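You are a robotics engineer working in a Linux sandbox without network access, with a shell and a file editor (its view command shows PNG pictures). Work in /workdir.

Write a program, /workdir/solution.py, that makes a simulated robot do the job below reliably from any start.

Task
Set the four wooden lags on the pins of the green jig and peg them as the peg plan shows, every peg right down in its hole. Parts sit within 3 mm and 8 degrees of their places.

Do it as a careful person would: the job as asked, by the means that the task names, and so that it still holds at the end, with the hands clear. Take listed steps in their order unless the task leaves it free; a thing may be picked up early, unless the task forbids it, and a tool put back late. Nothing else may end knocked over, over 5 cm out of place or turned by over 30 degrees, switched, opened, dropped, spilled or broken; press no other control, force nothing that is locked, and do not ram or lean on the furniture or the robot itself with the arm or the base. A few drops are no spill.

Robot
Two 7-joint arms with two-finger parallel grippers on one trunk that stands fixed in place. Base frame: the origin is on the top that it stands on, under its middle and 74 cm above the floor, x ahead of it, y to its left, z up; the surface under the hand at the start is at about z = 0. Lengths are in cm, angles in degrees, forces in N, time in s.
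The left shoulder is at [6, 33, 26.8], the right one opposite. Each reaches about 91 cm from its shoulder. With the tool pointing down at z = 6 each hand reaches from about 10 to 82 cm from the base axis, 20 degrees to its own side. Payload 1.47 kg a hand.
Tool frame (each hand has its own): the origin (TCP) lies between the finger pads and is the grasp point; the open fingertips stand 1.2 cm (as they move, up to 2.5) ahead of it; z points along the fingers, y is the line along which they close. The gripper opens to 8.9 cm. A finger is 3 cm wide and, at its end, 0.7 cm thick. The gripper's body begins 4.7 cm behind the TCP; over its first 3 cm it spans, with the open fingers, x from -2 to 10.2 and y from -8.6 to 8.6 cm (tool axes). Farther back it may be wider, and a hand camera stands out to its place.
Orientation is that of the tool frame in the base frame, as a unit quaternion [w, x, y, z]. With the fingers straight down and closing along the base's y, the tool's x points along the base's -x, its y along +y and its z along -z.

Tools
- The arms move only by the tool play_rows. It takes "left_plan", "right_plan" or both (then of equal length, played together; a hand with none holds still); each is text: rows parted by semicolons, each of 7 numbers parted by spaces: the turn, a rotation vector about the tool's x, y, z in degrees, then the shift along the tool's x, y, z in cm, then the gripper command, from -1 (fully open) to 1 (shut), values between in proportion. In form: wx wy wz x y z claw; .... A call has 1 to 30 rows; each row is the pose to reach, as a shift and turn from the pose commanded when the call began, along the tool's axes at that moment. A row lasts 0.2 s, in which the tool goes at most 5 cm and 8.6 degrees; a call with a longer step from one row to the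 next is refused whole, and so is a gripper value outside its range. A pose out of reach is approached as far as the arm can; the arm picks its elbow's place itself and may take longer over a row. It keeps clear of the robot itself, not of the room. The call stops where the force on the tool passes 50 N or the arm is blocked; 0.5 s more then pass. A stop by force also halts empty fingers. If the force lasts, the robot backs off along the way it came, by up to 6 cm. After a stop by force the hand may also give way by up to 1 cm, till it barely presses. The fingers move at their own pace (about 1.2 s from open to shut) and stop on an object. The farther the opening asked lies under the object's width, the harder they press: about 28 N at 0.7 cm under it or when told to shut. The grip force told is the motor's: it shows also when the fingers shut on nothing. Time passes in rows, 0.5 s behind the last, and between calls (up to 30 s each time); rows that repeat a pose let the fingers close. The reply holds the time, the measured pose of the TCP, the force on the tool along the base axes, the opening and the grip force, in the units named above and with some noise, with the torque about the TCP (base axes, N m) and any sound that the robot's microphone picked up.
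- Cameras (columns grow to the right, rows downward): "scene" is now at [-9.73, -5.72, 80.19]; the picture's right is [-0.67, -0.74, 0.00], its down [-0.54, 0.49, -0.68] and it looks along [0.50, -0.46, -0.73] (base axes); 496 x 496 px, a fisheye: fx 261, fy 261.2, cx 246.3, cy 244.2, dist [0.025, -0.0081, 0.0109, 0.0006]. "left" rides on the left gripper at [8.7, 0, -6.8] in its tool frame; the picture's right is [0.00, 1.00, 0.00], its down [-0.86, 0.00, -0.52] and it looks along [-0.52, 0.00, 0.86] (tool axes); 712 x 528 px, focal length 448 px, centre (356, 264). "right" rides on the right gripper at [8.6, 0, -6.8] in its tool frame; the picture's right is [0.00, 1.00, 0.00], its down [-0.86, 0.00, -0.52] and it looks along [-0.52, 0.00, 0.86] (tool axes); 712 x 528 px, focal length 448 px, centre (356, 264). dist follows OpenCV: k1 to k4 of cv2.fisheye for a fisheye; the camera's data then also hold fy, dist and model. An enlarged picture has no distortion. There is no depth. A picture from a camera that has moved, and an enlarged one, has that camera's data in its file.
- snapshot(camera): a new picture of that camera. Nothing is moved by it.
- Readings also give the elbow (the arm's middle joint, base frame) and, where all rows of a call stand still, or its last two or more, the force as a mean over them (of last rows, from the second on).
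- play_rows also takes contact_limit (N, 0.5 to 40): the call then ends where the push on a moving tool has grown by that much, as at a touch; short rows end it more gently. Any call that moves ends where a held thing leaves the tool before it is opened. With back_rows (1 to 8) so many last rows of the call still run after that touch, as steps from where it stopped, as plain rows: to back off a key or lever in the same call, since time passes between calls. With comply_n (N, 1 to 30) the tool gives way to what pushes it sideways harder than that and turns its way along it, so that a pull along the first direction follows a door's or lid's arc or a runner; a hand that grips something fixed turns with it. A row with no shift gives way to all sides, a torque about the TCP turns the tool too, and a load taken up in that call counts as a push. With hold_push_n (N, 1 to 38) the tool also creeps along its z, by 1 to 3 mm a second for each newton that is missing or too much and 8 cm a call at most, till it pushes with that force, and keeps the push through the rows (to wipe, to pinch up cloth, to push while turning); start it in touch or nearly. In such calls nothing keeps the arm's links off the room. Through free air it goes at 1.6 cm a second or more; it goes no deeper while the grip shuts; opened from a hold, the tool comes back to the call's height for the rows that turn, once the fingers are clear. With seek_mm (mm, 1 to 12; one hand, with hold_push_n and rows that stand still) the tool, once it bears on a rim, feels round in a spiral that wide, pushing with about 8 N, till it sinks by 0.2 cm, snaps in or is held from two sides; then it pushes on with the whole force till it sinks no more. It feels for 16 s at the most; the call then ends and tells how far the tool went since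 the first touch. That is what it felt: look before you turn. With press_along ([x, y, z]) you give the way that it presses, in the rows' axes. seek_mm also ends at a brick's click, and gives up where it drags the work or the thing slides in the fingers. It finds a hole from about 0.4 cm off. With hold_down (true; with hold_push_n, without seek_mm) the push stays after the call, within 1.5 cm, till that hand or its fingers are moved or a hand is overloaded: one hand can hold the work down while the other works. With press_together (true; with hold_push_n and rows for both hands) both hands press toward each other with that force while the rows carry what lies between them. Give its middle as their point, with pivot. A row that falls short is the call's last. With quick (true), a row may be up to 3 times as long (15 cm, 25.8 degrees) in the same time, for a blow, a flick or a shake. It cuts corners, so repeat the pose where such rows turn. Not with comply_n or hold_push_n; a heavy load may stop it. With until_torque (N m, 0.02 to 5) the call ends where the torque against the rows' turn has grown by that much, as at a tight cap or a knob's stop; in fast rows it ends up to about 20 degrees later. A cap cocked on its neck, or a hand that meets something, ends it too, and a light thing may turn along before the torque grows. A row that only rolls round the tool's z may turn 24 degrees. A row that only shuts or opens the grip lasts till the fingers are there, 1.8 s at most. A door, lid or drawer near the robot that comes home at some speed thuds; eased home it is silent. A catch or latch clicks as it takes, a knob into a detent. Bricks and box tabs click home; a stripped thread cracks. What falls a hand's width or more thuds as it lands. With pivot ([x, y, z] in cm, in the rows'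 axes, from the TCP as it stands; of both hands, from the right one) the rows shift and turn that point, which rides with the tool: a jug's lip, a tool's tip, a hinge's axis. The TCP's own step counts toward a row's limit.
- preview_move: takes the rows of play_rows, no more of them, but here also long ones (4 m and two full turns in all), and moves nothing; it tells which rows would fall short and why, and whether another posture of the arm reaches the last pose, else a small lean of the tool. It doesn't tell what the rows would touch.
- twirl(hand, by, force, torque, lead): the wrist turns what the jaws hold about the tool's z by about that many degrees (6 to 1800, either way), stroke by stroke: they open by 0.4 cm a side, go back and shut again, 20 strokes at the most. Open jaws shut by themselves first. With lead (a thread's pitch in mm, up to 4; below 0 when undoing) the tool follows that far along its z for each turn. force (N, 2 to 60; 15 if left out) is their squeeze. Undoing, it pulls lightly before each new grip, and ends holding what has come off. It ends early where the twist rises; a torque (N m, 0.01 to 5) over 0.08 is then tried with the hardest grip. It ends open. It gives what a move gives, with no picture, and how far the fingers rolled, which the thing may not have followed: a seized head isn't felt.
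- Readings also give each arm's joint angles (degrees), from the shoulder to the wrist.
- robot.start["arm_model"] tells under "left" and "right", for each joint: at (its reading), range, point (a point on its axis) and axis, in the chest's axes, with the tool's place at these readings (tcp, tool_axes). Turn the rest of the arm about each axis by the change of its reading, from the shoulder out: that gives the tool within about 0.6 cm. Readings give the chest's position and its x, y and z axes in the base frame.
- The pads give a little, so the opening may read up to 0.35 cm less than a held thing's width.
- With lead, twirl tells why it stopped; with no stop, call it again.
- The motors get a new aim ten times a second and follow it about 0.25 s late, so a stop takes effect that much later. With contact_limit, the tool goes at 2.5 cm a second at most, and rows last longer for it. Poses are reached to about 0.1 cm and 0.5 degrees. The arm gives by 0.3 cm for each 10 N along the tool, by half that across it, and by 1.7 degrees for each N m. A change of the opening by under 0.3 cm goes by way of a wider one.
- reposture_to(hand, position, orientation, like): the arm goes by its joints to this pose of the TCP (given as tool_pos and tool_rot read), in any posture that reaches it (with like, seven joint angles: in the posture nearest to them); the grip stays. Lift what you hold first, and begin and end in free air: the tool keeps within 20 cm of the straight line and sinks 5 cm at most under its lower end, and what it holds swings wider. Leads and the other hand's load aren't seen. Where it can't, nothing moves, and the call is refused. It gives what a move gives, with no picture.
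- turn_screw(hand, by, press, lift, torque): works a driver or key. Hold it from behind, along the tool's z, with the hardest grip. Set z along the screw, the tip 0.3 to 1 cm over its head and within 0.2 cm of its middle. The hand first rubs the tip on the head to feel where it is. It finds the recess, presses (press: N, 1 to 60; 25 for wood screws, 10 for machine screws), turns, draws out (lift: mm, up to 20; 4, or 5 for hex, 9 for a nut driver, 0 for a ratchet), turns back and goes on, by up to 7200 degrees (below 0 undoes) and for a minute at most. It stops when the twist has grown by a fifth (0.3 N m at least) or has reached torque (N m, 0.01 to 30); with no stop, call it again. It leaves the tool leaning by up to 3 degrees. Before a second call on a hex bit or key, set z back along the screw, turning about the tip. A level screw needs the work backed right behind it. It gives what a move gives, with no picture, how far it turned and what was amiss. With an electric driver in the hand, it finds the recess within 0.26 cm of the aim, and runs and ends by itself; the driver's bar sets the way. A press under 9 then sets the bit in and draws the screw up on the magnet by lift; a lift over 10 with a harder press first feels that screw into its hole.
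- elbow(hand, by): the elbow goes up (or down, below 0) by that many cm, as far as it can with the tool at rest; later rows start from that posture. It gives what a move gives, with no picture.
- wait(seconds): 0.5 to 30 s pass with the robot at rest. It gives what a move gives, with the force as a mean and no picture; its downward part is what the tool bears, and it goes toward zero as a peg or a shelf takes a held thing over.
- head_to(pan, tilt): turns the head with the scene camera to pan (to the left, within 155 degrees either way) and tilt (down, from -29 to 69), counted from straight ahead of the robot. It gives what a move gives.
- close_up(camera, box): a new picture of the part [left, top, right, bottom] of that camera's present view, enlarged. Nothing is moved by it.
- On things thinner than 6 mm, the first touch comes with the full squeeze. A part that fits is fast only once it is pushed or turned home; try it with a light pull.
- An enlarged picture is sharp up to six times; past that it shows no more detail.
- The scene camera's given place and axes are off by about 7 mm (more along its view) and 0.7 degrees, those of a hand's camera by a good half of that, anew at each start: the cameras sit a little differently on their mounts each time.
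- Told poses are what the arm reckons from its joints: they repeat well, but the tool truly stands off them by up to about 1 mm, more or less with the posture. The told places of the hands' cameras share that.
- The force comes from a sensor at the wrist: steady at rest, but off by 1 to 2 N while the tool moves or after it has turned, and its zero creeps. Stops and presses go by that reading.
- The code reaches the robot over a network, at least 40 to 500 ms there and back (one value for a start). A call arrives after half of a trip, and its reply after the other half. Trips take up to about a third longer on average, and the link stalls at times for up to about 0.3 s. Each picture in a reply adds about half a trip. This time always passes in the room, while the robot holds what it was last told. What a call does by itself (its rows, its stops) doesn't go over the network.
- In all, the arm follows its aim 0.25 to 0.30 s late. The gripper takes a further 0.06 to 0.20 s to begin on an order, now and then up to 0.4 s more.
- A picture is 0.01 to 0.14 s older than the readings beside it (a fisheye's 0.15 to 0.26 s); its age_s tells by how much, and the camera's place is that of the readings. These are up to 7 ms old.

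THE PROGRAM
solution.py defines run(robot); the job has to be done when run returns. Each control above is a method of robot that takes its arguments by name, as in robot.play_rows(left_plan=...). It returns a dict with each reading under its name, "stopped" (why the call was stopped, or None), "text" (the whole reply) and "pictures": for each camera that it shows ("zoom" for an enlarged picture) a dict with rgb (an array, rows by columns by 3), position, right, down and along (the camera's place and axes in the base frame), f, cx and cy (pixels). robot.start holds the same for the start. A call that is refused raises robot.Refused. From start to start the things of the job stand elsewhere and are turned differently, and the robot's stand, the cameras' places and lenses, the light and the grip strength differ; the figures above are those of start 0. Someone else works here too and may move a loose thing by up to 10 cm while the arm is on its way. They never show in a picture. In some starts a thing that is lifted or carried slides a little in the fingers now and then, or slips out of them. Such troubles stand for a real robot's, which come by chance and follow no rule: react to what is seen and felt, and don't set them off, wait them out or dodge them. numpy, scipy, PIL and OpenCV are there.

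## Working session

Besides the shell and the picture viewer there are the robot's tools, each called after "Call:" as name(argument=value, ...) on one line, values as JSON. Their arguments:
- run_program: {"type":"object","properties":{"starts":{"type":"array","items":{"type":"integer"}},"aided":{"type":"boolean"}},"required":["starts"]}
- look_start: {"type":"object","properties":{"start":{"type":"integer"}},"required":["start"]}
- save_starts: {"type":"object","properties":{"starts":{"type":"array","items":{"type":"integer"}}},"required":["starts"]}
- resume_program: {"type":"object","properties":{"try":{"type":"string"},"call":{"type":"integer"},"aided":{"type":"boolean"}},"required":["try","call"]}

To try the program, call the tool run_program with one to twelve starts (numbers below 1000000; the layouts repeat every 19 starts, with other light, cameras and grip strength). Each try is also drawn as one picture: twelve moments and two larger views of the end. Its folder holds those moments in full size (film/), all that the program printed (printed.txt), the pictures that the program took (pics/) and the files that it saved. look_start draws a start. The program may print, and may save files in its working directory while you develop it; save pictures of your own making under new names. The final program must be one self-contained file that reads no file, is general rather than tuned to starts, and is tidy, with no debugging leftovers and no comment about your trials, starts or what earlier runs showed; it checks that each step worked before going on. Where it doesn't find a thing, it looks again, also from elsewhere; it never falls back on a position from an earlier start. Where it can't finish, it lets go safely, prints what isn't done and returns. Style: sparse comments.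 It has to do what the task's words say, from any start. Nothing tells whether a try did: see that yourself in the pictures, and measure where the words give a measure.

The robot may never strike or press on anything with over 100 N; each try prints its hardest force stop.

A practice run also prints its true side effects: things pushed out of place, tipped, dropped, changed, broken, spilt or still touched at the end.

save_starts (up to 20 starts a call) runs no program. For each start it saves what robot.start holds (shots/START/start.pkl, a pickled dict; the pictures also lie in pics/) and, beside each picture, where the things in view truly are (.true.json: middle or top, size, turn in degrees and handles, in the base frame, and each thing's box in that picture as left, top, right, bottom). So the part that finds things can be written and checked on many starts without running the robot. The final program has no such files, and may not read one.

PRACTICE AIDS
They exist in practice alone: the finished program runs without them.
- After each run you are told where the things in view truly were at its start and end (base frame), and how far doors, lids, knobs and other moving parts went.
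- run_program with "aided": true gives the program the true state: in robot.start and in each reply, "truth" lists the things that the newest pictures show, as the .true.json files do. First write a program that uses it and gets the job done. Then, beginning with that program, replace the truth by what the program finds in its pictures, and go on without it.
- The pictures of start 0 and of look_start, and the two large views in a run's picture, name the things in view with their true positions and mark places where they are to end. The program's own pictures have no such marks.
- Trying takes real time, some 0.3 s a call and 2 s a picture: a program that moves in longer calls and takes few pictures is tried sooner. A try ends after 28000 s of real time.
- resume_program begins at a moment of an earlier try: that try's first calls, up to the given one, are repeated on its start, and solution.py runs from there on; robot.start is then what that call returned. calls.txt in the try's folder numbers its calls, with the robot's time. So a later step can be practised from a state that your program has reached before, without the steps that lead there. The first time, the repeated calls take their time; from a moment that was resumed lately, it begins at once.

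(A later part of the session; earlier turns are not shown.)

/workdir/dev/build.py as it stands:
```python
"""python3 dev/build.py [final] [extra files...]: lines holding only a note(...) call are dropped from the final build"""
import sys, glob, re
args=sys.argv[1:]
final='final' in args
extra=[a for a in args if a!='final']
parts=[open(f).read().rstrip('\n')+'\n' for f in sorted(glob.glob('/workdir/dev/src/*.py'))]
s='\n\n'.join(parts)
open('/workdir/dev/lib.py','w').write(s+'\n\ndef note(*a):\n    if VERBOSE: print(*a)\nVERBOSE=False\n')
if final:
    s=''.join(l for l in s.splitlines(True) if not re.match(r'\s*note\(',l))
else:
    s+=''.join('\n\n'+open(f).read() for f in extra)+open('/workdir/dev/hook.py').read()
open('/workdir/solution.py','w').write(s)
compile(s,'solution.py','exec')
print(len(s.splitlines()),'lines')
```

Call:
run_program(starts=[146,147,148,149,150,151,152,153,154,155,156,157])

```text
start 146: the program ran to its end; ended at 336 s after 169 calls; force stops 0; side effects: none; picture: runs/027_start146/film.png
truly, at the start (base frame, cm): dobby lag middle [11.9, -7.8, 0.7], turned -101.0 degrees; black peg middle [13.0, -50.5, 2.2], turned -90.0 degrees; black peg middle [13.0, -54.5, 2.2], turned -90.0 degrees; black peg middle [13.0, -58.5, 2.2], turned -90.0 degrees; red peg middle [29.0, -54.5, 2.2], turned -90.0 degrees; dobby lag middle [18.8, -7.6, 0.7], turned -89.0 degrees; black peg middle [17.0, -50.5, 2.2], turned -90.0 degrees; black peg middle [17.0, -54.5, 2.2], turned -90.0 degrees; black peg middle [17.0, -58.5, 2.2], turned -90.0 degrees; dobby lag middle [24.0, -5.2, 0.7], turned -92.0 degrees; black peg middle [21.0, -50.5, 2.2], turned -90.0 degrees; black peg middle [21.0, -54.5, 2.2], turned -90.0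 degrees; black peg middle [21.0, -58.5, 2.2], turned -90.0 degrees; dobby lag middle [39.5, -5.8, 0.7], turned -124.0 degrees; black peg middle [25.0, -50.5, 2.2], turned -90.0 degrees; black peg middle [25.0, -54.5, 2.2], turned -90.0 degrees
truly, at the end (base frame, cm): dobby lag middle [11.9, -7.8, 0.7], turned -101.0 degrees; dobby lag middle [18.8, -7.6, 0.7], turned -89.0 degrees; dobby lag middle [24.0, -5.2, 0.7], turned -92.0 degrees; dobby lag middle [39.5, -5.8, 0.7], turned -124.0 degrees; peg plan middle [47.1, -41.8, 13.3], turned -100.0 degrees; large gear wheel middle [22.0, -68.5, 2.3], turned -90.0 degrees
Setback: the views of the jig do not agree.
Setback: the views of the jig do not agree.
Setback: the views of the jig do not agree.
Setback: the views of the jig do not agree.
Setback: the views of the jig do not agree.
Setback: the views of the jig do not agree.
Setback: the views of the jig do not agree.
Setback: the views of the jig do not agree.
Setback: the views of the jig do not agree.
Setback: the views of the jig do not agree.
Setback: the views of the jig do not agree.
Setback: the views of the jig do not agree.
Not done: lag 1, lag 2, lag 3, lag 4, hole 1 of lag 1, hole 2 of lag 1, hole 5 of lag 1, hole 7 of lag 1, hole 2 of lag 2, hole 3 of lag 2, hole 6 of lag 2, hole 3 of lag 3, hole 4 of lag 3, hole 5 of lag 3, hole 1 of lag 4, hole 4 of lag 4, hole 6 of lag 4.

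start 147: the program ran to its end; ended at 560 s after 362 calls; force stops 0; side effects: none; picture: runs/027_start147/film.png
truly, at the start (base frame, cm): dobby lag middle [11.2, -3.0, 0.7], turned 76.0 degrees; black peg middle [13.0, -50.5, 2.2], turned -90.0 degrees; black peg middle [13.0, -54.5, 2.2], turned -90.0 degrees; black peg middle [2.8, -57.6, 1.7], turned -83.0 degrees; dobby lag middle [18.0, -6.5, 0.7], turned -90.0 degrees; black peg middle [17.0, -50.5, 2.2], turned -90.0 degrees; black peg middle [17.0, -54.5, 2.2], turned -90.0 degrees; black peg middle [17.0, -58.5, 2.2], turned -90.0 degrees; dobby lag middle [23.7, 0.3, 0.7], turned 94.0 degrees; black peg middle [21.0, -50.5, 2.2], turned -90.0 degrees; black peg middle [21.0, -54.5, 2.2], turned -90.0 degrees; black peg middle [21.0, -58.5, 2.2], turned -90.0 degrees; dobby lag middle [32.6, -2.6, 0.7], turned -110.0 degrees; black peg middle [25.0, -50.5, 2.2], turned -90.0 degrees; black peg middle [25.0, -54.5, 2.2], turned -90.0 degrees; black peg middle [25.0, -58.5, 2.2], turned -90.0 degrees
truly, at the end (base frame, cm): dobby lag middle [29.3, -32.9, 2.3], turned -90.0 degrees; black peg middle [20.9, -37.6, 3.4], turned -50.0 degrees; black peg middle [25.1, -30.6, 3.4], turned -15.0 degrees; black peg middle [16.6, -26.0, 3.4], turned 53.0 degrees; red peg middle [16.6, -39.8, 3.4], turned -160.0 degrees; dobby lag middle [20.9, -33.0, 2.3], turned -90.0 degrees; black peg middle [20.8, -30.7, 3.4], turned -50.0 degrees; black peg middle [25.1, -35.2, 3.4], turned -30.0 degrees; black peg middle [29.3, -26.0, 3.4], turned -13.0 degrees; dobby lag middle [16.7, -33.0, 2.3], turned 90.0 degrees; black peg middle [16.7, -35.3, 3.4], turned 0.0 degrees; black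 peg middle [25.1, -32.9, 3.4], turned -80.0 degrees; black peg middle [29.3, -32.9, 3.4], turned -100.0 degrees; dobby lag middle [25.1, -32.9, 2.3], turned -90.0 degrees; black peg middle [16.7, -28.3, 3.4], turned -64.0 degrees; black peg middle [20.8, -28.4, 3.4], turned -10.0 degrees
truly, parts that move: mailer right side turns from 90 (shut) to 0 (open) degrees: 0 at the start, 0 to 0 on the way, 0 at the end; mailer right back ear turns from 90 (shut) to 0 (open) degrees: 0 at the start, 0 to 0 on the way, 0 at the end; mailer inner wall turns from 90 (shut) to 0 (open) degrees: 0 at the start, 0 to 0 on the way, 0 at the end; mailer wall top turns from 90 (shut) to 0 (open) degrees: -0 at the start, -0 to -0 on the way, -0 at the end
Setback: the hand cannot get over the place.
Setback: the lag is not where it was.
All lags are on their pins and pegged as the plan shows.

start 148: the program ran to its end; ended at 444 s after 290 calls; force stops 0; side effects: none; picture: runs/027_start148/film.png
truly, at the start (base frame, cm): dobby lag middle [9.1, -15.0, 0.7], turned -111.0 degrees; black peg middle [13.0, -60.5, 2.2], turned -90.0 degrees; black peg middle [13.0, -64.5, 2.2], turned -90.0 degrees; black peg middle [13.0, -68.5, 2.2], turned -90.0 degrees; red peg middle [29.0, -64.5, 2.2], turned -90.0 degrees; dobby lag middle [19.2, -16.0, 0.7], turned -92.0 degrees; black peg middle [17.0, -60.5, 2.2], turned -90.0 degrees; black peg middle [17.0, -64.5, 2.2], turned -90.0 degrees; black peg middle [17.0, -68.5, 2.2], turned -90.0 degrees; dobby lag middle [24.8, -17.5, 0.7], turned -89.0 degrees; black peg middle [22.8, -57.2, 1.7], turned 94.0 degrees; black peg middle [21.0, -64.5, 2.2], turned -90.0 degrees; black peg middle [21.0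, -68.5, 2.2], turned -90.0 degrees; dobby lag middle [30.8, -18.3, 0.7], turned -88.0 degrees; black peg middle [25.0, -60.5, 2.2], turned -90.0 degrees; black peg middle [25.0, -64.5, 2.2], turned -90.0 degrees
truly, at the end (base frame, cm): dobby lag middle [20.9, -43.0, 2.3], turned 90.0 degrees; black peg middle [16.7, -45.3, 3.4], turned -60.0 degrees; black peg middle [25.2, -43.0, 3.4], turned -50.0 degrees; black peg middle [29.4, -47.5, 3.4], turned -85.0 degrees; red peg middle [16.6, -49.9, 3.4], turned -70.0 degrees; dobby lag middle [29.3, -43.0, 2.3], turned -90.0 degrees; black peg middle [20.9, -38.4, 3.4], turned -50.0 degrees; black peg middle [20.9, -47.5, 3.4], turned -61.0 degrees; black peg middle [29.3, -43.0, 3.4], turned -50.0 degrees; dobby lag middle [16.7, -43.0, 2.3], turned 90.0 degrees; black peg middle [16.7, -38.4, 3.4], turned 40.0 degrees; black peg middle [20.8, -40.7, 3.4], turned -51.0 degrees; black peg middle [25.1, -45.3, 3.4], turned -40.0 degrees; dobby lag middle [25.1, -43.0, 2.3], turned -90.0 degrees; black peg middle [16.7, -36.1, 3.4], turned -20.0 degrees; black peg middle [25.1, -40.7, 3.4], turned -30.0 degrees
truly, parts that move: mailer right front ear turns from 90 (shut) to 0 (open) degrees: -0 at the start, -0 to -0 on the way, -0 at the end; mailer right side turns from 90 (shut) to 0 (open) degrees: 0 at the start, 0 to 0 on the way, 0 at the end; mailer inner wall turns from 90 (shut) to 0 (open) degrees: 0 at the start, 0 to 0 on the way, 0 at the end; mailer wall top turns from 90 (shut) to 0 (open) degrees: -0 at the start, -0 to -0 on the way, -0 at the end; mailer front wall turns from 90 (shut) to 0 (open) degrees: -0 at the start, -0 to -0 on the way, -0 at the end
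All lags are on their pins and pegged as the plan shows.

start 149: the program ran to its end; ended at 424 s after 286 calls; force stops 0; side effects: none; picture: runs/027_start149/film.png
truly, at the start (base frame, cm): dobby lag middle [9.8, -16.9, 0.7], turned -89.0 degrees; black peg middle [13.0, -60.5, 2.2], turned -90.0 degrees; black peg middle [13.0, -64.5, 2.2], turned -90.0 degrees; black peg middle [13.0, -68.5, 2.2], turned -90.0 degrees; red peg middle [29.0, -64.5, 2.2], turned -90.0 degrees; dobby lag middle [15.8, -16.7, 0.7], turned -82.0 degrees; black peg middle [17.0, -60.5, 2.2], turned -90.0 degrees; black peg middle [17.0, -64.5, 2.2], turned -90.0 degrees; black peg middle [17.0, -68.5, 2.2], turned -90.0 degrees; dobby lag middle [24.3, -16.9, 0.7], turned -98.0 degrees; black peg middle [21.0, -60.5, 2.2], turned -90.0 degrees; black peg middle [21.0, -64.5, 2.2], turned -90.0 degrees; black peg middle [21.0, -68.5, 2.2], turned -90.0 degrees; dobby lag middle [31.2, -18.0, 0.7], turned -96.0 degrees; black peg middle [25.0, -60.5, 2.2], turned -90.0 degrees; black peg middle [25.0, -64.5, 2.2], turned -90.0 degrees
truly, at the end (base frame, cm): dobby lag middle [29.3, -43.1, 2.3], turned -90.0 degrees; black peg middle [16.7, -45.4, 3.4], turned -40.0 degrees; black peg middle [25.1, -43.0, 3.4], turned -50.0 degrees; black peg middle [29.3, -47.7, 3.4], turned -90.0 degrees; red peg middle [16.7, -50.0, 3.4], turned -73.0 degrees; dobby lag middle [20.9, -43.1, 2.3], turned 90.0 degrees; black peg middle [20.9, -38.4, 3.4], turned 10.0 degrees; black peg middle [20.9, -47.7, 3.4], turned -70.0 degrees; black peg middle [29.3, -43.1, 3.4], turned -30.0 degrees; dobby lag middle [25.1, -43.0, 2.3], turned 90.0 degrees; black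 peg middle [16.8, -36.1, 3.4], turned -100.0 degrees; black peg middle [20.9, -40.7, 3.4], turned -20.0 degrees; black peg middle [25.1, -45.3, 3.4], turned -40.0 degrees; dobby lag middle [16.7, -43.1, 2.3], turned -90.0 degrees; black peg middle [16.7, -38.5, 3.4], turned -50.0 degrees; black peg middle [25.1, -40.7, 3.4], turned -30.0 degrees
truly, parts that move: mailer right front ear turns from 90 (shut) to 0 (open) degrees: -0 at the start, -0 to -0 on the way, -0 at the end; mailer right side turns from 90 (shut) to 0 (open) degrees: 0 at the start, 0 to 0 on the way, 0 at the end; mailer inner wall turns from 90 (shut) to 0 (open) degrees: 0 at the start, 0 to 0 on the way, 0 at the end; mailer wall top turns from 90 (shut) to 0 (open) degrees: -0 at the start, -0 to -0 on the way, -0 at the end
All lags are on their pins and pegged as the plan shows.

start 150: the program ran to its end; ended at 508 s after 296 calls; force stops 0; side effects: none; picture: runs/027_start150/film.png
truly, at the start (base frame, cm): dobby lag middle [7.6, -15.0, 0.7], turned -82.0 degrees; black peg middle [13.0, -50.5, 2.2], turned -90.0 degrees; black peg middle [13.0, -54.5, 2.2], turned -90.0 degrees; black peg middle [2.8, -58.3, 1.7], turned -152.0 degrees; red peg middle [29.0, -54.5, 2.2], turned -90.0 degrees; dobby lag middle [17.8, -7.7, 0.7], turned -88.0 degrees; black peg middle [17.0, -50.5, 2.2], turned -90.0 degrees; black peg middle [17.0, -54.5, 2.2], turned -90.0 degrees; black peg middle [17.0, -58.5, 2.2], turned -90.0 degrees; dobby lag middle [24.7, -4.4, 0.7], turned 91.0 degrees; black peg middle [21.0, -50.5, 2.2], turned -90.0 degrees; black peg middle [21.0, -54.5, 2.2], turned -90.0 degrees; black peg middle [21.0, -58.5, 2.2], turned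 -90.0 degrees; dobby lag middle [29.6, -7.1, 0.7], turned -88.0 degrees; black peg middle [25.0, -50.5, 2.2], turned -90.0 degrees; black peg middle [25.0, -54.5, 2.2], turned -90.0 degrees
truly, at the end (base frame, cm): dobby lag middle [29.3, -33.0, 2.3], turned -90.0 degrees; black peg middle [20.9, -28.3, 3.4], turned -11.0 degrees; black peg middle [25.1, -35.2, 3.4], turned -30.0 degrees; black peg middle [16.7, -26.1, 3.4], turned -96.0 degrees; red peg middle [16.7, -39.8, 3.4], turned -90.0 degrees; dobby lag middle [25.1, -33.0, 2.3], turned -90.0 degrees; black peg middle [20.9, -30.6, 3.4], turned -50.0 degrees; black peg middle [25.1, -30.6, 3.4], turned -20.0 degrees; black peg middle [29.4, -26.1, 3.4], turned -10.0 degrees; dobby lag middle [16.7, -33.0, 2.3], turned 90.0 degrees; black peg middle [16.7, -28.3, 3.4], turned -50.0 degrees; black peg middle [25.1, -33.0, 3.4], turned -80.0 degrees; black peg middle [29.4, -37.5, 3.4], turned -109.0 degrees; dobby lag middle [20.9, -33.0, 2.3], turned -90.0 degrees; black peg middle [16.7, -35.2, 3.4], turned -120.0 degrees; black peg middle [20.8, -37.5, 3.4], turned -50.0 degrees
All lags are on their pins and pegged as the plan shows.

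start 151: the program ran to its end; ended at 425 s after 277 calls; force stops 0; side effects: none; picture: runs/027_start151/film.png
truly, at the start (base frame, cm): dobby lag middle [10.3, -6.3, 0.7], turned -85.0 degrees; black peg middle [13.0, -50.5, 2.2], turned -90.0 degrees; black peg middle [13.0, -54.5, 2.2], turned -90.0 degrees; black peg middle [13.0, -58.5, 2.2], turned -90.0 degrees; red peg middle [29.0, -54.5, 2.2], turned -90.0 degrees; dobby lag middle [18.8, -4.3, 0.7], turned -88.0 degrees; black peg middle [17.0, -50.5, 2.2], turned -90.0 degrees; black peg middle [17.0, -54.5, 2.2], turned -90.0 degrees; black peg middle [17.0, -58.5, 2.2], turned -90.0 degrees; dobby lag middle [25.1, -3.9, 0.7], turned -90.0 degrees; black peg middle [21.0, -50.5, 2.2], turned -90.0 degrees; black peg middle [21.0, -54.5, 2.2], turned -90.0 degrees; black peg middle [21.0, -58.5, 2.2], turned -90.0 degrees; dobby lag middle [31.6, -2.3, 0.7], turned -92.0 degrees; black peg middle [25.0, -50.5, 2.2], turned -90.0 degrees; black peg middle [25.0, -54.5, 2.2], turned -90.0 degrees
truly, at the end (base frame, cm): dobby lag middle [29.3, -33.0, 2.3], turned -90.0 degrees; black peg middle [20.8, -30.6, 3.4], turned -30.0 degrees; black peg middle [25.0, -30.7, 3.4], turned -19.0 degrees; black peg middle [29.2, -26.0, 3.4], turned -22.0 degrees; red peg middle [16.6, -39.8, 3.4], turned -120.0 degrees; dobby lag middle [25.1, -33.0, 2.3], turned -90.0 degrees; black peg middle [16.6, -26.0, 3.4], turned -31.0 degrees; black peg middle [25.0, -33.0, 3.4], turned -50.0 degrees; black peg middle [29.2, -37.5, 3.4], turned -70.0 degrees; dobby lag middle [20.9, -32.9, 2.3], turned -90.0 degrees; black peg middle [16.6, -28.3, 3.4], turned -70.0 degrees;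 black peg middle [20.8, -37.5, 3.4], turned -91.0 degrees; black peg middle [25.0, -35.3, 3.4], turned -80.0 degrees; dobby lag middle [16.7, -33.0, 2.3], turned -90.0 degrees; black peg middle [16.7, -35.2, 3.4], turned -130.0 degrees; black peg middle [20.8, -28.4, 3.4], turned -11.0 degrees
truly, parts that move: mailer right front ear turns from 90 (shut) to 0 (open) degrees: -0 at the start, -0 to -0 on the way, -0 at the end; mailer right side turns from 90 (shut) to 0 (open) degrees: 0 at the start, 0 to 0 on the way, 0 at the end
All lags are on their pins and pegged as the plan shows.

start 152: the program ran to its end; ended at 500 s after 280 calls; force stops 0; side effects: none; picture: runs/027_start152/film.png
truly, at the start (base frame, cm): dobby lag middle [8.2, -15.8, 0.7], turned -84.0 degrees; black peg middle [13.0, -60.5, 2.2], turned -90.0 degrees; black peg middle [13.0, -64.5, 2.2], turned -90.0 degrees; black peg middle [13.0, -68.5, 2.2], turned -90.0 degrees; red peg middle [29.0, -64.5, 2.2], turned -90.0 degrees; dobby lag middle [18.1, -14.0, 0.7], turned -93.0 degrees; black peg middle [17.0, -60.5, 2.2], turned -90.0 degrees; black peg middle [17.0, -64.5, 2.2], turned -90.0 degrees; black peg middle [17.0, -68.5, 2.2], turned -90.0 degrees; dobby lag middle [25.7, -18.2, 0.7], turned -91.0 degrees; black peg middle [21.0, -60.5, 2.2], turned -90.0 degrees; black peg middle [21.0, -64.5, 2.2], turned -90.0 degrees; black peg middle [21.0, -68.5, 2.2], turned -90.0 degrees; dobby lag middle [33.9, -24.4, 0.7], turned -72.0 degrees; black peg middle [25.0, -60.5, 2.2], turned -90.0 degrees; black peg middle [25.0, -64.5, 2.2], turned -90.0 degrees
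truly, at the end (base frame, cm): dobby lag middle [29.3, -43.1, 2.3], turned -90.0 degrees; black peg middle [16.7, -45.4, 3.4], turned -40.0 degrees; black peg middle [25.1, -43.0, 3.4], turned -50.0 degrees; black peg middle [29.3, -47.7, 3.4], turned -49.0 degrees; red peg middle [16.7, -50.0, 3.4], turned -70.0 degrees; dobby lag middle [25.1, -43.0, 2.3], turned 90.0 degrees; black peg middle [20.9, -38.4, 3.4], turned -60.0 degrees; black peg middle [20.9, -47.6, 3.4], turned -70.0 degrees; black peg middle [29.3, -43.0, 3.4], turned -30.0 degrees; dobby lag middle [20.9, -43.0, 2.3], turned 90.0 degrees; black peg middle [16.7, -38.5, 3.4], turned -39.0 degrees; black peg middle [25.1, -40.6, 3.4], turned -40.0 degrees; black peg middle [29.3, -36.2, 3.4], turned -30.0 degrees; dobby lag middle [16.7, -43.1, 2.3], turned -90.0 degrees; black peg middle [16.7, -36.1, 3.4], turned -110.0 degrees; black peg middle [20.9, -40.7, 3.4], turned -19.0 degrees
truly, parts that move: mailer right front ear turns from 90 (shut) to 0 (open) degrees: -0 at the start, -0 to -0 on the way, -0 at the end; mailer right side turns from 90 (shut) to 0 (open) degrees: 0 at the start, 0 to 0 on the way, 0 at the end; mailer inner wall turns from 90 (shut) to 0 (open) degrees: 0 at the start, 0 to 0 on the way, 0 at the end; mailer wall top turns from 90 (shut) to 0 (open) degrees: -0 at the start, -0 to -0 on the way, -0 at the end; mailer front wall turns from 90 (shut) to 0 (open) degrees: -0 at the start, -0 to -0 on the way, -0 at the end
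All lags are on their pins and pegged as the plan shows.

start 153: the program ran to its end; ended at 439 s after 278 calls; force stops 0; side effects: none; picture: runs/027_start153/film.png
truly, at the start (base frame, cm): dobby lag middle [11.2, -11.0, 0.7], turned -98.0 degrees; black peg middle [13.0, -50.5, 2.2], turned -90.0 degrees; black peg middle [13.0, -54.5, 2.2], turned -90.0 degrees; black peg middle [13.0, -58.5, 2.2], turned -90.0 degrees; dobby lag middle [18.9, -6.2, 0.7], turned -87.0 degrees; black peg middle [17.0, -50.5, 2.2], turned -90.0 degrees; black peg middle [17.0, -54.5, 2.2], turned -90.0 degrees; black peg middle [17.0, -58.5, 2.2], turned -90.0 degrees; dobby lag middle [24.6, -4.2, 0.7], turned -89.0 degrees; black peg middle [21.0, -50.5, 2.2], turned -90.0 degrees; black peg middle [21.0, -54.5, 2.2], turned -90.0 degrees; black peg middle [21.0, -58.5, 2.2], turned -90.0 degrees; dobby lag middle [30.5, -5.8, 0.7], turned -94.0 degrees; black peg middle [25.0, -50.5, 2.2], turned -90.0 degrees; black peg middle [25.0, -54.5, 2.2], turned -90.0 degrees; black peg middle [25.0, -58.5, 2.2], turned -90.0 degrees
truly, at the end (base frame, cm): dobby lag middle [29.3, -33.0, 2.3], turned -90.0 degrees; black peg middle [20.9, -30.7, 3.4], turned -30.0 degrees; black peg middle [25.1, -35.2, 3.4], turned -30.0 degrees; black peg middle [29.3, -26.1, 3.4], turned -10.0 degrees; red peg middle [16.7, -39.8, 3.4], turned -119.0 degrees; dobby lag middle [25.1, -33.0, 2.3], turned -90.0 degrees; black peg middle [16.6, -26.0, 3.4], turned -30.0 degrees; black peg middle [25.1, -32.9, 3.4], turned -50.0 degrees; black peg middle [29.4, -37.6, 3.4], turned -70.0 degrees; dobby lag middle [20.9, -33.0, 2.3], turned -90.0 degrees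; black peg middle [16.7, -35.2, 3.4], turned -80.0 degrees; black peg middle [20.9, -28.4, 3.4], turned -50.0 degrees; black peg middle [25.1, -30.6, 3.4], turned -70.0 degrees; dobby lag middle [16.7, -33.0, 2.3], turned -90.0 degrees; black peg middle [16.7, -28.3, 3.4], turned -80.0 degrees; black peg middle [20.8, -37.6, 3.4], turned -50.0 degrees
All lags are on their pins and pegged as the plan shows.

start 154: the program ran to its end; ended at 518 s after 296 calls; force stops 0; side effects: none; picture: runs/027_start154/film.png
truly, at the start (base frame, cm): dobby lag middle [8.0, -5.2, 0.7], turned -94.0 degrees; black peg middle [13.0, -45.5, 2.2], turned -90.0 degrees; black peg middle [13.0, -49.5, 2.2], turned -90.0 degrees; black peg middle [13.0, -53.5, 2.2], turned -90.0 degrees; red peg middle [29.0, -49.5, 2.2], turned -90.0 degrees; dobby lag middle [18.1, -0.2, 0.7], turned -95.0 degrees; black peg middle [17.0, -45.5, 2.2], turned -90.0 degrees; black peg middle [17.0, -49.5, 2.2], turned -90.0 degrees; black peg middle [17.0, -53.5, 2.2], turned -90.0 degrees; dobby lag middle [23.9, -2.4, 0.7], turned -89.0 degrees; black peg middle [21.0, -45.5, 2.2], turned -90.0 degrees; black peg middle [21.0, -49.5, 2.2], turned -90.0 degrees; black peg middle [21.0, -53.5, 2.2], turned -90.0 degrees; dobby lag middle [29.5, 2.5, 0.7], turned -89.0 degrees; black peg middle [25.0, -45.5, 2.2], turned -90.0 degrees; black peg middle [25.0, -49.5, 2.2], turned -90.0 degrees
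truly, at the end (base frame, cm): dobby lag middle [29.3, -27.9, 2.3], turned -90.0 degrees; black peg middle [16.6, -21.2, 3.4], turned 0.0 degrees; black peg middle [25.1, -27.9, 3.4], turned -10.0 degrees; black peg middle [29.2, -21.0, 3.4], turned -30.0 degrees; red peg middle [16.7, -35.0, 3.4], turned -141.0 degrees; dobby lag middle [25.1, -27.9, 2.3], turned -90.0 degrees; black peg middle [20.8, -32.5, 3.4], turned -50.0 degrees; black peg middle [25.0, -30.2, 3.4], turned -30.0 degrees; black peg middle [29.2, -27.9, 3.4], turned -10.0 degrees; dobby lag middle [20.9, -28.0, 2.3], turned -90.0 degrees; black peg middle [16.7, -23.4, 3.4], turned -11.0 degrees; black peg middle [20.8, -25.6, 3.4], turned -50.0 degrees; black peg middle [29.2, -32.5, 3.4], turned -50.0 degrees; dobby lag middle [16.7, -28.1, 2.3], turned -90.0 degrees; black peg middle [16.7, -30.4, 3.4], turned -123.0 degrees; black peg middle [20.8, -23.4, 3.4], turned -59.0 degrees
Setback: the lag is not where it was.
All lags are on their pins and pegged as the plan shows.

start 155: the program ran to its end; ended at 235 s after 126 calls; force stops 0; side effects: none; picture: runs/027_start155/film.png
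truly, at the start (base frame, cm): dobby lag middle [4.1, -16.2, 0.7], turned -94.0 degrees; black peg middle [13.0, -50.5, 2.2], turned -90.0 degrees; black peg middle [13.0, -54.5, 2.2], turned -90.0 degrees; black peg middle [13.0, -58.5, 2.2], turned -90.0 degrees; red peg middle [29.0, -54.5, 2.2], turned -90.0 degrees; dobby lag middle [12.6, -11.5, 0.7], turned -109.0 degrees; black peg middle [17.0, -50.5, 2.2], turned -90.0 degrees; black peg middle [17.0, -54.5, 2.2], turned -90.0 degrees; black peg middle [17.0, -58.5, 2.2], turned -90.0 degrees; dobby lag middle [22.5, -6.7, 0.7], turned -85.0 degrees; black peg middle [21.0, -50.5, 2.2], turned -90.0 degrees; black peg middle [21.0, -54.5, 2.2], turned -90.0 degrees; black peg middle [21.0, -58.5, 2.2], turned -90.0 degrees; dobby lag middle [28.6, -4.9, 0.7], turned 88.0 degrees; black peg middle [25.0, -50.5, 2.2], turned -90.0 degrees; black peg middle [25.0, -54.5, 2.2], turned -90.0 degrees
truly, at the end (base frame, cm): dobby lag middle [2.3, -10.9, 0.7], turned -96.0 degrees; black peg middle [13.0, -50.5, 2.2], turned -90.0 degrees; black peg middle [13.0, -54.5, 2.2], turned -90.0 degrees; black peg middle [13.0, -58.5, 2.2], turned -90.0 degrees; red peg middle [29.0, -54.5, 2.2], turned -90.0 degrees; dobby lag middle [25.1, -33.0, 2.3], turned 90.0 degrees; black peg middle [17.0, -50.5, 2.2], turned -90.0 degrees; black peg middle [17.0, -54.5, 2.2], turned -90.0 degrees; black peg middle [17.0, -58.5, 2.2], turned -90.0 degrees; dobby lag middle [20.9, -33.0, 2.3], turned -90.0 degrees; black peg middle [21.0, -50.5, 2.2], turned -90.0 degrees; black peg middle [21.0, -54.5, 2.2], turned -90.0 degrees; black peg middle [21.0, -58.5, 2.2], turned -90.0 degrees; dobby lag middle [16.7, -33.0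, 2.3], turned 90.0 degrees; black peg middle [25.0, -50.5, 2.2], turned -90.0 degrees; black peg middle [25.0, -54.5, 2.2], turned -90.0 degrees
truly, parts that move: mailer right front ear turns from 90 (shut) to 0 (open) degrees: -0 at the start, -0 to -0 on the way, -0 at the end; mailer inner wall turns from 90 (shut) to 0 (open) degrees: 0 at the start, 0 to 0 on the way, 0 at the end; mailer wall top turns from 90 (shut) to 0 (open) degrees: -0 at the start, -0 to -0 on the way, -0 at the end; mailer right side turns from 90 (shut) to 0 (open) degrees: 0 at the start, 0 to 0 on the way, 0 at the end
Setback: the fingers met something on their way down.
Not done: lag 4, hole 1 of lag 1, hole 2 of lag 1, hole 5 of lag 1, hole 7 of lag 1, hole 2 of lag 2, hole 3 of lag 2, hole 6 of lag 2, hole 3 of lag 3, hole 4 of lag 3, hole 5 of lag 3, hole 1 of lag 4, hole 4 of lag 4, hole 6 of lag 4.

start 156: the program ran to its end; ended at 418 s after 281 calls; force stops 0; side effects: none; picture: runs/027_start156/film.png
truly, at the start (base frame, cm): dobby lag middle [13.0, -11.3, 0.7], turned -87.0 degrees; black peg middle [13.0, -60.5, 2.2], turned -90.0 degrees; black peg middle [13.0, -64.5, 2.2], turned -90.0 degrees; black peg middle [13.0, -68.5, 2.2], turned -90.0 degrees; red peg middle [29.0, -64.5, 2.2], turned -90.0 degrees; dobby lag middle [18.0, -16.5, 0.7], turned -90.0 degrees; black peg middle [17.0, -60.5, 2.2], turned -90.0 degrees; black peg middle [17.0, -64.5, 2.2], turned -90.0 degrees; black peg middle [17.0, -68.5, 2.2], turned -90.0 degrees; dobby lag middle [24.2, -15.4, 0.7], turned -84.0 degrees; black peg middle [21.0, -60.5, 2.2], turned -90.0 degrees; black peg middle [21.0, -64.5, 2.2], turned -90.0 degrees; black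 peg middle [21.0, -68.5, 2.2], turned -90.0 degrees; dobby lag middle [35.0, -13.1, 0.7], turned -110.0 degrees; black peg middle [25.0, -60.5, 2.2], turned -90.0 degrees; black peg middle [25.0, -64.5, 2.2], turned -90.0 degrees
truly, at the end (base frame, cm): dobby lag middle [29.3, -43.1, 2.3], turned -90.0 degrees; black peg middle [16.7, -45.4, 3.4], turned -40.0 degrees; black peg middle [25.0, -43.1, 3.4], turned -50.0 degrees; black peg middle [29.3, -47.7, 3.4], turned -60.0 degrees; red peg middle [16.7, -50.0, 3.4], turned -70.0 degrees; dobby lag middle [25.0, -43.1, 2.3], turned 90.0 degrees; black peg middle [20.9, -38.4, 3.4], turned 10.0 degrees; black peg middle [20.9, -47.7, 3.4], turned -70.0 degrees; black peg middle [29.3, -43.1, 3.4], turned -30.0 degrees; dobby lag middle [20.9, -43.1, 2.3], turned 90.0 degrees; black peg middle [16.7, -38.4, 3.4], turned -40.0 degrees; black peg middle [25.0, -40.8, 3.4], turned -40.0 degrees; black peg middle [29.3, -36.2, 3.4], turned -29.0 degrees; dobby lag middle [16.7, -43.1, 2.3], turned 90.0 degrees; black peg middle [16.7, -36.1, 3.4], turned -150.0 degrees; black peg middle [20.9, -40.8, 3.4], turned -20.0 degrees
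truly, parts that move: mailer right front ear turns from 90 (shut) to 0 (open) degrees: -0 at the start, -0 to -0 on the way, -0 at the end; mailer right side turns from 90 (shut) to 0 (open) degrees: 0 at the start, 0 to 0 on the way, 0 at the end
All lags are on their pins and pegged as the plan shows.

start 157: the program ran to its end; ended at 418 s after 281 calls; force stops 0; side effects: none; picture: runs/027_start157/film.png
truly, at the start (base frame, cm): dobby lag middle [8.1, -14.2, 0.7], turned -83.0 degrees; black peg middle [13.0, -55.5, 2.2], turned -90.0 degrees; black peg middle [13.0, -59.5, 2.2], turned -90.0 degrees; black peg middle [13.0, -63.5, 2.2], turned -90.0 degrees; red peg middle [29.0, -59.5, 2.2], turned -90.0 degrees; dobby lag middle [17.3, -10.3, 0.7], turned -90.0 degrees; black peg middle [17.0, -55.5, 2.2], turned -90.0 degrees; black peg middle [17.0, -59.5, 2.2], turned -90.0 degrees; black peg middle [17.0, -63.5, 2.2], turned -90.0 degrees; dobby lag middle [23.2, -11.2, 0.7], turned -90.0 degrees; black peg middle [21.0, -55.5, 2.2], turned -90.0 degrees; black peg middle [21.0, -59.5, 2.2], turned -90.0 degrees; black peg middle [21.0, -63.5, 2.2], turned -90.0 degrees; dobby lag middle [34.4, -10.2, 0.7], turned -96.0 degrees; black peg middle [25.0, -55.5, 2.2], turned -90.0 degrees; black peg middle [25.0, -59.5, 2.2], turned -90.0 degrees
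truly, at the end (base frame, cm): dobby lag middle [29.3, -38.0, 2.3], turned -90.0 degrees; black peg middle [20.9, -33.3, 3.4], turned -40.0 degrees; black peg middle [25.2, -38.0, 3.4], turned 10.0 degrees; black peg middle [29.3, -42.6, 3.4], turned -80.0 degrees; red peg middle [16.7, -44.9, 3.4], turned -60.0 degrees; dobby lag middle [25.1, -38.0, 2.3], turned -90.0 degrees; black peg middle [16.7, -40.3, 3.4], turned -110.0 degrees; black peg middle [25.1, -35.7, 3.4], turned -10.0 degrees; black peg middle [29.3, -37.9, 3.4], turned -70.0 degrees; dobby lag middle [20.9, -38.0, 2.3], turned -90.0 degrees; black peg middle [16.7, -33.3, 3.4], turned -90.0 degrees; black peg middle [20.9, -42.5, 3.4], turned -50.0 degrees; black peg middle [25.1, -40.3, 3.4], turned -30.0 degrees; dobby lag middle [16.7, -38.0, 2.3], turned -90.0 degrees; black peg middle [16.7, -31.0, 3.4], turned -90.0 degrees; black peg middle [20.8, -35.6, 3.4], turned -70.0 degrees
truly, parts that move: mailer right side turns from 90 (shut) to 0 (open) degrees: 0 at the start, 0 to 0 on the way, 0 at the end; mailer inner wall turns from 90 (shut) to 0 (open) degrees: 0 at the start, 0 to 0 on the way, 0 at the end
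All lags are on their pins and pegged as the plan shows.
```

```bash
cd /workdir; cp solution.py dev/final_027.py; python3 dev/build.py; ls runs/027_start146/pics | head -20; cat dev/L.py; cat /tmp/t4.py
```

```text
1942 lines
000_left.json
000_left.png
000_right.json
000_right.png
000_scene.json
000_scene.png
004_right.json
004_right.png
006_right.json
006_right.png
008_right.json
008_right.png
011_right.json
011_right.png
013_right.json
013_right.png
016_right.json
016_right.png
019_right.json
019_right.png
import sys, glob, pickle, types
sys.path.insert(0,'/workdir/dev')
from lib import *
import lib
from PIL import Image
np.set_printoptions(precision=3, suppress=True, linewidth=190)
class FakeEye: pass
def load_run(d, corr=True):
    if not d.startswith('/'): d='/workdir/runs/'+d
    L=pickle.load(open(d+'/log.pkl','rb'))
    rob=types.SimpleNamespace(start=L['start'])
    arm=Arm(rob); eye=Eye(rob,arm)
    files=sorted(f for f in glob.glob(d+'/pics/*.png') if not f.split('/')[-1].startswith('000_'))
    files.sort(key=lambda f:int(f.split('/')[-1].split('_')[0]))
    last=L['start']
    for e in L['log']:
        if 'right_tool_pos' in e.get('out',{}): last=e['out']
        e['last']=last
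    es=[e for e in L['log'] if 'shot' in e]
    if corr and es: eye.correction=es[-1]['correction']
    class Pics:
        def __len__(s): return len(es)
        def __getitem__(s,k):
            e=es[k-1]; shot=dict(e['shot']); shot['rgb']=np.array(Image.open(files[k-1]).convert('RGB'))
            p=Picture(eye,shot,e['last']); p.truth=e['out'].get('truth'); return p
    return types.SimpleNamespace(P=Pics(),arm=arm,eye=eye,log=L['log'],start=L['start'],files=files,n=len(es))
def load_old(run,names):
    import u
    s=pickle.load(open(f"/workdir/shots/{run.split('start')[1]}/start.pkl",'rb')); rob=types.SimpleNamespace(start=s)
    eye=Eye(rob,Arm(rob)); out=[]
    for n in names.split():
        p=u.load(f'/workdir/runs/{run}/{n}.pkl'); out.append(Picture(eye,p,p['last']))
    return eye,out
def save(ims,cols=2,sc=1.0,f='/workdir/v/a.png'):
    ims=[np.clip(i,0,255).astype(np.uint8) for i in ims]
    ims=[np.dstack([i]*3) if i.ndim==2 else i for i in ims]
    h=max(i.shape[0] for i in ims); w=max(i.shape[1] for i in ims)
    ims=[np.pad(i,((0,h-i.shape[0]),(0,w-i.shape[1]),(0,0))) for i in ims]
    while len(ims)%cols: ims.append(ims[0]*0)
    M=np.vstack([np.hstack(ims[i:i+cols]) for i in range(0,len(ims),cols)])
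    if sc!=1: M=cv2.resize(M,None,fx=sc,fy=sc,interpolation=cv2.INTER_AREA if sc<1 else cv2.INTER_CUBIC)
    Image.fromarray(M).save(f)
def dots(im,uv,col=(255,0,255),r=1):
    for x,y in np.asarray(uv).reshape(-1,2):
        if abs(x)<5000 and abs(y)<5000: cv2.circle(im,(int(round(x*16)),int(round(y*16))),int(r*16),col,-1,cv2.LINE_AA,4)
    return im
def u8(p): return np.ascontiguousarray(p.rgb.astype(np.uint8))
import sys; sys.path.insert(0,'dev')
from L import *
R=load_run(sys.argv[1])
save([u8(R.P[int(k)]) for k in sys.argv[2:]],2,float(0.9))
```

Call:
run_program(starts=[146,155,147], aided=true)

```text
start 146: the program ran to its end; ended at 333 s after 169 calls; force stops 0; side effects: none; picture: runs/028_start146/film.png
truly, at the start (base frame, cm): dobby lag middle [11.9, -7.8, 0.7], turned -101.0 degrees; black peg middle [13.0, -50.5, 2.2], turned -90.0 degrees; black peg middle [13.0, -54.5, 2.2], turned -90.0 degrees; black peg middle [13.0, -58.5, 2.2], turned -90.0 degrees; red peg middle [29.0, -54.5, 2.2], turned -90.0 degrees; dobby lag middle [18.8, -7.6, 0.7], turned -89.0 degrees; black peg middle [17.0, -50.5, 2.2], turned -90.0 degrees; black peg middle [17.0, -54.5, 2.2], turned -90.0 degrees; black peg middle [17.0, -58.5, 2.2], turned -90.0 degrees; dobby lag middle [24.0, -5.2, 0.7], turned -92.0 degrees; black peg middle [21.0, -50.5, 2.2], turned -90.0 degrees; black peg middle [21.0, -54.5, 2.2], turned -90.0 degrees; black peg middle [21.0, -58.5, 2.2], turned -90.0 degrees; dobby lag middle [39.5, -5.8, 0.7], turned -124.0 degrees; black peg middle [25.0, -50.5, 2.2], turned -90.0 degrees; black peg middle [25.0, -54.5, 2.2], turned -90.0 degrees
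truly, at the end (base frame, cm): dobby lag middle [11.9, -7.8, 0.7], turned -101.0 degrees; dobby lag middle [18.8, -7.6, 0.7], turned -89.0 degrees; dobby lag middle [24.0, -5.2, 0.7], turned -92.0 degrees; dobby lag middle [39.5, -5.8, 0.7], turned -124.0 degrees; peg plan middle [47.1, -41.8, 13.3], turned -100.0 degrees; large gear wheel middle [22.0, -68.5, 2.3], turned -90.0 degrees
Setback: the views of the jig do not agree.
Setback: the views of the jig do not agree.
Setback: the views of the jig do not agree.
Setback: the views of the jig do not agree.
Setback: the views of the jig do not agree.
Setback: the views of the jig do not agree.
Setback: the views of the jig do not agree.
Setback: the views of the jig do not agree.
Setback: the views of the jig do not agree.
Setback: the views of the jig do not agree.
Setback: the views of the jig do not agree.
Setback: the views of the jig do not agree.
Not done: lag 1, lag 2, lag 3, lag 4, hole 1 of lag 1, hole 2 of lag 1, hole 5 of lag 1, hole 7 of lag 1, hole 2 of lag 2, hole 3 of lag 2, hole 6 of lag 2, hole 3 of lag 3, hole 4 of lag 3, hole 5 of lag 3, hole 1 of lag 4, hole 4 of lag 4, hole 6 of lag 4.

start 155: the program ran to its end; ended at 425 s after 280 calls; force stops 0; side effects: none; picture: runs/028_start155/film.png
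truly, at the start (base frame, cm): dobby lag middle [4.1, -16.2, 0.7], turned -94.0 degrees; black peg middle [13.0, -50.5, 2.2], turned -90.0 degrees; black peg middle [13.0, -54.5, 2.2], turned -90.0 degrees; black peg middle [13.0, -58.5, 2.2], turned -90.0 degrees; red peg middle [29.0, -54.5, 2.2], turned -90.0 degrees; dobby lag middle [12.6, -11.5, 0.7], turned -109.0 degrees; black peg middle [17.0, -50.5, 2.2], turned -90.0 degrees; black peg middle [17.0, -54.5, 2.2], turned -90.0 degrees; black peg middle [17.0, -58.5, 2.2], turned -90.0 degrees; dobby lag middle [22.5, -6.7, 0.7], turned -85.0 degrees; black peg middle [21.0, -50.5, 2.2], turned -90.0 degrees; black peg middle [21.0, -54.5, 2.2], turned -90.0 degrees; black peg middle [21.0, -58.5, 2.2], turned -90.0 degrees; dobby lag middle [28.6, -4.9, 0.7], turned 88.0 degrees; black peg middle [25.0, -50.5, 2.2], turned -90.0 degrees; black peg middle [25.0, -54.5, 2.2], turned -90.0 degrees
truly, at the end (base frame, cm): dobby lag middle [29.3, -32.9, 2.3], turned 90.0 degrees; black peg middle [20.9, -30.6, 3.4], turned -30.0 degrees; black peg middle [25.1, -35.2, 3.4], turned -30.0 degrees; black peg middle [29.4, -26.0, 3.4], turned -20.0 degrees; red peg middle [16.7, -39.9, 3.4], turned -50.0 degrees; dobby lag middle [25.1, -32.9, 2.3], turned 90.0 degrees; black peg middle [16.7, -26.1, 3.4], turned -30.0 degrees; black peg middle [25.1, -32.9, 3.4], turned -50.0 degrees; black peg middle [29.4, -37.5, 3.4], turned -70.0 degrees; dobby lag middle [20.9, -32.9, 2.3], turned -90.0 degrees; black peg middle [16.7, -35.3, 3.4], turned 0.0 degrees; black peg middle [21.0, -37.5, 3.4], turned -90.0 degrees; black peg middle [25.1, -30.7, 3.4], turned -70.0 degrees; dobby lag middle [16.7, -33.0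, 2.3], turned 90.0 degrees; black peg middle [16.7, -28.4, 3.4], turned 0.0 degrees; black peg middle [21.0, -28.3, 3.4], turned -10.0 degrees
truly, parts that move: mailer right front ear turns from 90 (shut) to 0 (open) degrees: -0 at the start, -0 to -0 on the way, -0 at the end; mailer inner wall turns from 90 (shut) to 0 (open) degrees: 0 at the start, 0 to 0 on the way, 0 at the end; mailer wall top turns from 90 (shut) to 0 (open) degrees: -0 at the start, -0 to -0 on the way, -0 at the end; mailer right side turns from 90 (shut) to 0 (open) degrees: 0 at the start, 0 to 0 on the way, 0 at the end
All lags are on their pins and pegged as the plan shows.

start 147: the program ran to its end; ended at 489 s after 326 calls; force stops 0; side effects: none; picture: runs/028_start147/film.png
truly, at the start (base frame, cm): dobby lag middle [11.2, -3.0, 0.7], turned 76.0 degrees; black peg middle [13.0, -50.5, 2.2], turned -90.0 degrees; black peg middle [13.0, -54.5, 2.2], turned -90.0 degrees; black peg middle [2.8, -57.6, 1.7], turned -83.0 degrees; dobby lag middle [18.0, -6.5, 0.7], turned -90.0 degrees; black peg middle [17.0, -50.5, 2.2], turned -90.0 degrees; black peg middle [17.0, -54.5, 2.2], turned -90.0 degrees; black peg middle [17.0, -58.5, 2.2], turned -90.0 degrees; dobby lag middle [23.7, 0.3, 0.7], turned 94.0 degrees; black peg middle [21.0, -50.5, 2.2], turned -90.0 degrees; black peg middle [21.0, -54.5, 2.2], turned -90.0 degrees; black peg middle [21.0, -58.5, 2.2], turned -90.0 degrees; dobby lag middle [32.6, -2.6, 0.7], turned -110.0 degrees; black peg middle [25.0, -50.5, 2.2], turned -90.0 degrees; black peg middle [25.0, -54.5, 2.2], turned -90.0 degrees; black peg middle [25.0, -58.5, 2.2], turned -90.0 degrees
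truly, at the end (base frame, cm): dobby lag middle [29.3, -33.0, 2.3], turned -90.0 degrees; black peg middle [20.8, -28.3, 3.4], turned -10.0 degrees; black peg middle [25.0, -30.6, 3.4], turned -20.0 degrees; black peg middle [16.7, -26.1, 3.4], turned 82.0 degrees; red peg middle [16.6, -39.8, 3.4], turned -160.0 degrees; dobby lag middle [20.9, -32.9, 2.3], turned -90.0 degrees; black peg middle [20.8, -30.6, 3.4], turned -51.0 degrees; black peg middle [25.0, -35.2, 3.4], turned -30.0 degrees; black peg middle [29.2, -26.1, 3.4], turned -10.0 degrees; dobby lag middle [16.7, -33.0, 2.3], turned 90.0 degrees; black peg middle [16.7, -28.3, 3.4], turned -60.0 degrees; black peg middle [25.0, -32.9, 3.4], turned -80.0 degrees; black peg middle [29.2, -32.9, 3.4], turned -101.0 degrees; dobby lag middle [25.1, -33.0, 2.3], turned -90.0 degrees; black peg middle [16.7, -35.2, 3.4], turned 0.0 degrees; black peg middle [20.8, -37.5, 3.4], turned -50.0 degrees
truly, parts that move: mailer right side turns from 90 (shut) to 0 (open) degrees: 0 at the start, 0 to 0 on the way, 0 at the end; mailer right back ear turns from 90 (shut) to 0 (open) degrees: 0 at the start, 0 to 0 on the way, 0 at the end; mailer inner wall turns from 90 (shut) to 0 (open) degrees: 0 at the start, 0 to 0 on the way, 0 at the end; mailer wall top turns from 90 (shut) to 0 (open) degrees: -0 at the start, -0 to -0 on the way, -0 at the end
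Setback: the hand cannot get over the place.
All lags are on their pins and pegged as the plan shows.
```

```bash
cd /workdir; head -14 runs/028_start146/notes.txt | cut -c1-170; grep -B4 -A6 SETBACK runs/028_start147/notes.txt | cut -c1-200; grep -n "" runs/027_start155/calls.txt | sed -n 66,127p | cut -c1-190; python3 /tmp/t4.py 028_start146 1 2 3 4 5 6 7
```

```text
[10s c7 p3] jig [ 22.66 -33.82] -0.61
[15s c9 p4] card [ 45.46 -37.83  15.72] -11.84 00b 01b 04b 06r 11b 12b 15b 22b 23b 24b 30b 33b 35b 
[29s c15 p7] calibrated 0.41 [ 22.94 -32.83] -0.56 [ 0.44 -0.3   0.91 -1.07 -0.76  0.27]
[29s c15 p7] SETBACK the views of the jig do not agree
[37s c21 p10] jig [ 22.67 -33.83] -0.62
[43s c23 p11] card [ 45.45 -37.74  15.73] -11.77 00b 01b 04b 06r 11b 12b 15b 22b 23b 24b 30b 33b 35b 
[58s c29 p14] calibrated 0.36 [ 22.95 -32.84] -0.63 [ 0.25 -0.1   0.32 -0.25 -0.04  0.28]
[58s c29 p14] SETBACK the views of the jig do not agree
[64s c35 p17] jig [ 22.67 -33.8 ] -0.63
[70s c37 p18] card [ 45.45 -37.74  15.73] -11.75 00b 01b 04b 06r 11b 12b 15b 22b 23b 24b 30b 33b 35b 
[85s c43 p21] calibrated 0.37 [ 22.42 -32.82] -0.71 [-0.25 -0.83  0.43 -1.66 -0.05  0.37]
[85s c43 p21] SETBACK the views of the jig do not agree
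[91s c49 p24] jig [ 22.67 -33.81] -0.63
[96s c51 p25] card [ 45.45 -37.76  15.72] -11.75 00b 01b 04b 06r 11b 12b 15b 22b 23b 24b 30b 33b 35b 
[152s c92 p34] mark 0.69 [ 0.02  0.05 -0.  ]
[156s c94 p34] down -0.05 [-0.5, -0.3, -0.2]
[159s c97 p35] seat 2 0.97 0.10 0.01
[159s c97 p35] MOVE lag [11.22 -2.99  0.7 ] -> 3 [ 29.26 -32.96   2.3 ] cost 5.89 grip 2.65 [-3.35  0.    1.56] [ -44.   -6.    3.  154.   37.   74. -156.]
[161s c98 p35] SETBACK the hand cannot get over the place
[167s c104 p37] seat 0 0.95 0.09 0.14
[167s c104 p37] seat 1 0.97 0.07 0.12
[167s c104 p37] seat 2 0.97 0.06 0.17
[167s c104 p37] seat 3 0.09 0.61 -0.12
[171s c108 p39] guess True True [11.22 -3.02  0.7 ] -104.46
[176s c112 p41] rack 0.96
66:66 116.3 s snapshot
67:67 117.7 s play_rows
68:68 117.8 s snapshot
69:69 119.0 s play_rows
70:70 121.8 s play_rows
71:71 123.5 s play_rows
72:72 124.7 s play_rows
73:73 124.9 s snapshot
74:74 126.4 s play_rows
75:75 130.3 s reposture_to
76:76 130.5 s snapshot
77:77 131.4 s play_rows
78:78 134.7 s play_rows
79:79 136.7 s play_rows
80:80 140.4 s reposture_to
81:81 142.1 s play_rows
82:82 142.2 s snapshot
83:83 144.1 s reposture_to
84:84 144.2 s snapshot
85:85 146.6 s reposture_to
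86:86 146.7 s snapshot
87:87 149.1 s reposture_to
88:88 149.2 s snapshot
89:89 151.4 s reposture_to
90:90 151.5 s snapshot
91:91 155.3 s reposture_to
92:92 155.5 s snapshot
93:93 157.2 s reposture_to
94:94 157.4 s snapshot
95:95 176.0 s reposture_to
96:96 176.1 s snapshot
97:97 178.3 s reposture_to
98:98 178.4 s snapshot
99:99 180.9 s reposture_to
100:100 181.1 s snapshot
101:101 183.4 s reposture_to
102:102 183.5 s snapshot
103:103 187.9 s reposture_to
104:104 188.1 s snapshot
105:105 190.3 s reposture_to
106:106 190.5 s snapshot
107:107 194.1 s reposture_to
108:108 194.2 s snapshot
109:109 196.0 s reposture_to
110:110 196.1 s snapshot
111:111 214.9 s reposture_to
112:112 215.0 s snapshot
113:113 217.2 s reposture_to
114:114 217.3 s snapshot
115:115 219.8 s reposture_to
116:116 220.0 s snapshot
117:117 222.4 s reposture_to
118:118 222.5 s snapshot
119:119 227.0 s reposture_to
120:120 227.1 s snapshot
121:121 229.3 s reposture_to
122:122 229.4 s snapshot
123:123 233.1 s reposture_to
124:124 233.2 s snapshot
125:125 235.0 s reposture_to
126:126 235.2 s snapshot
```

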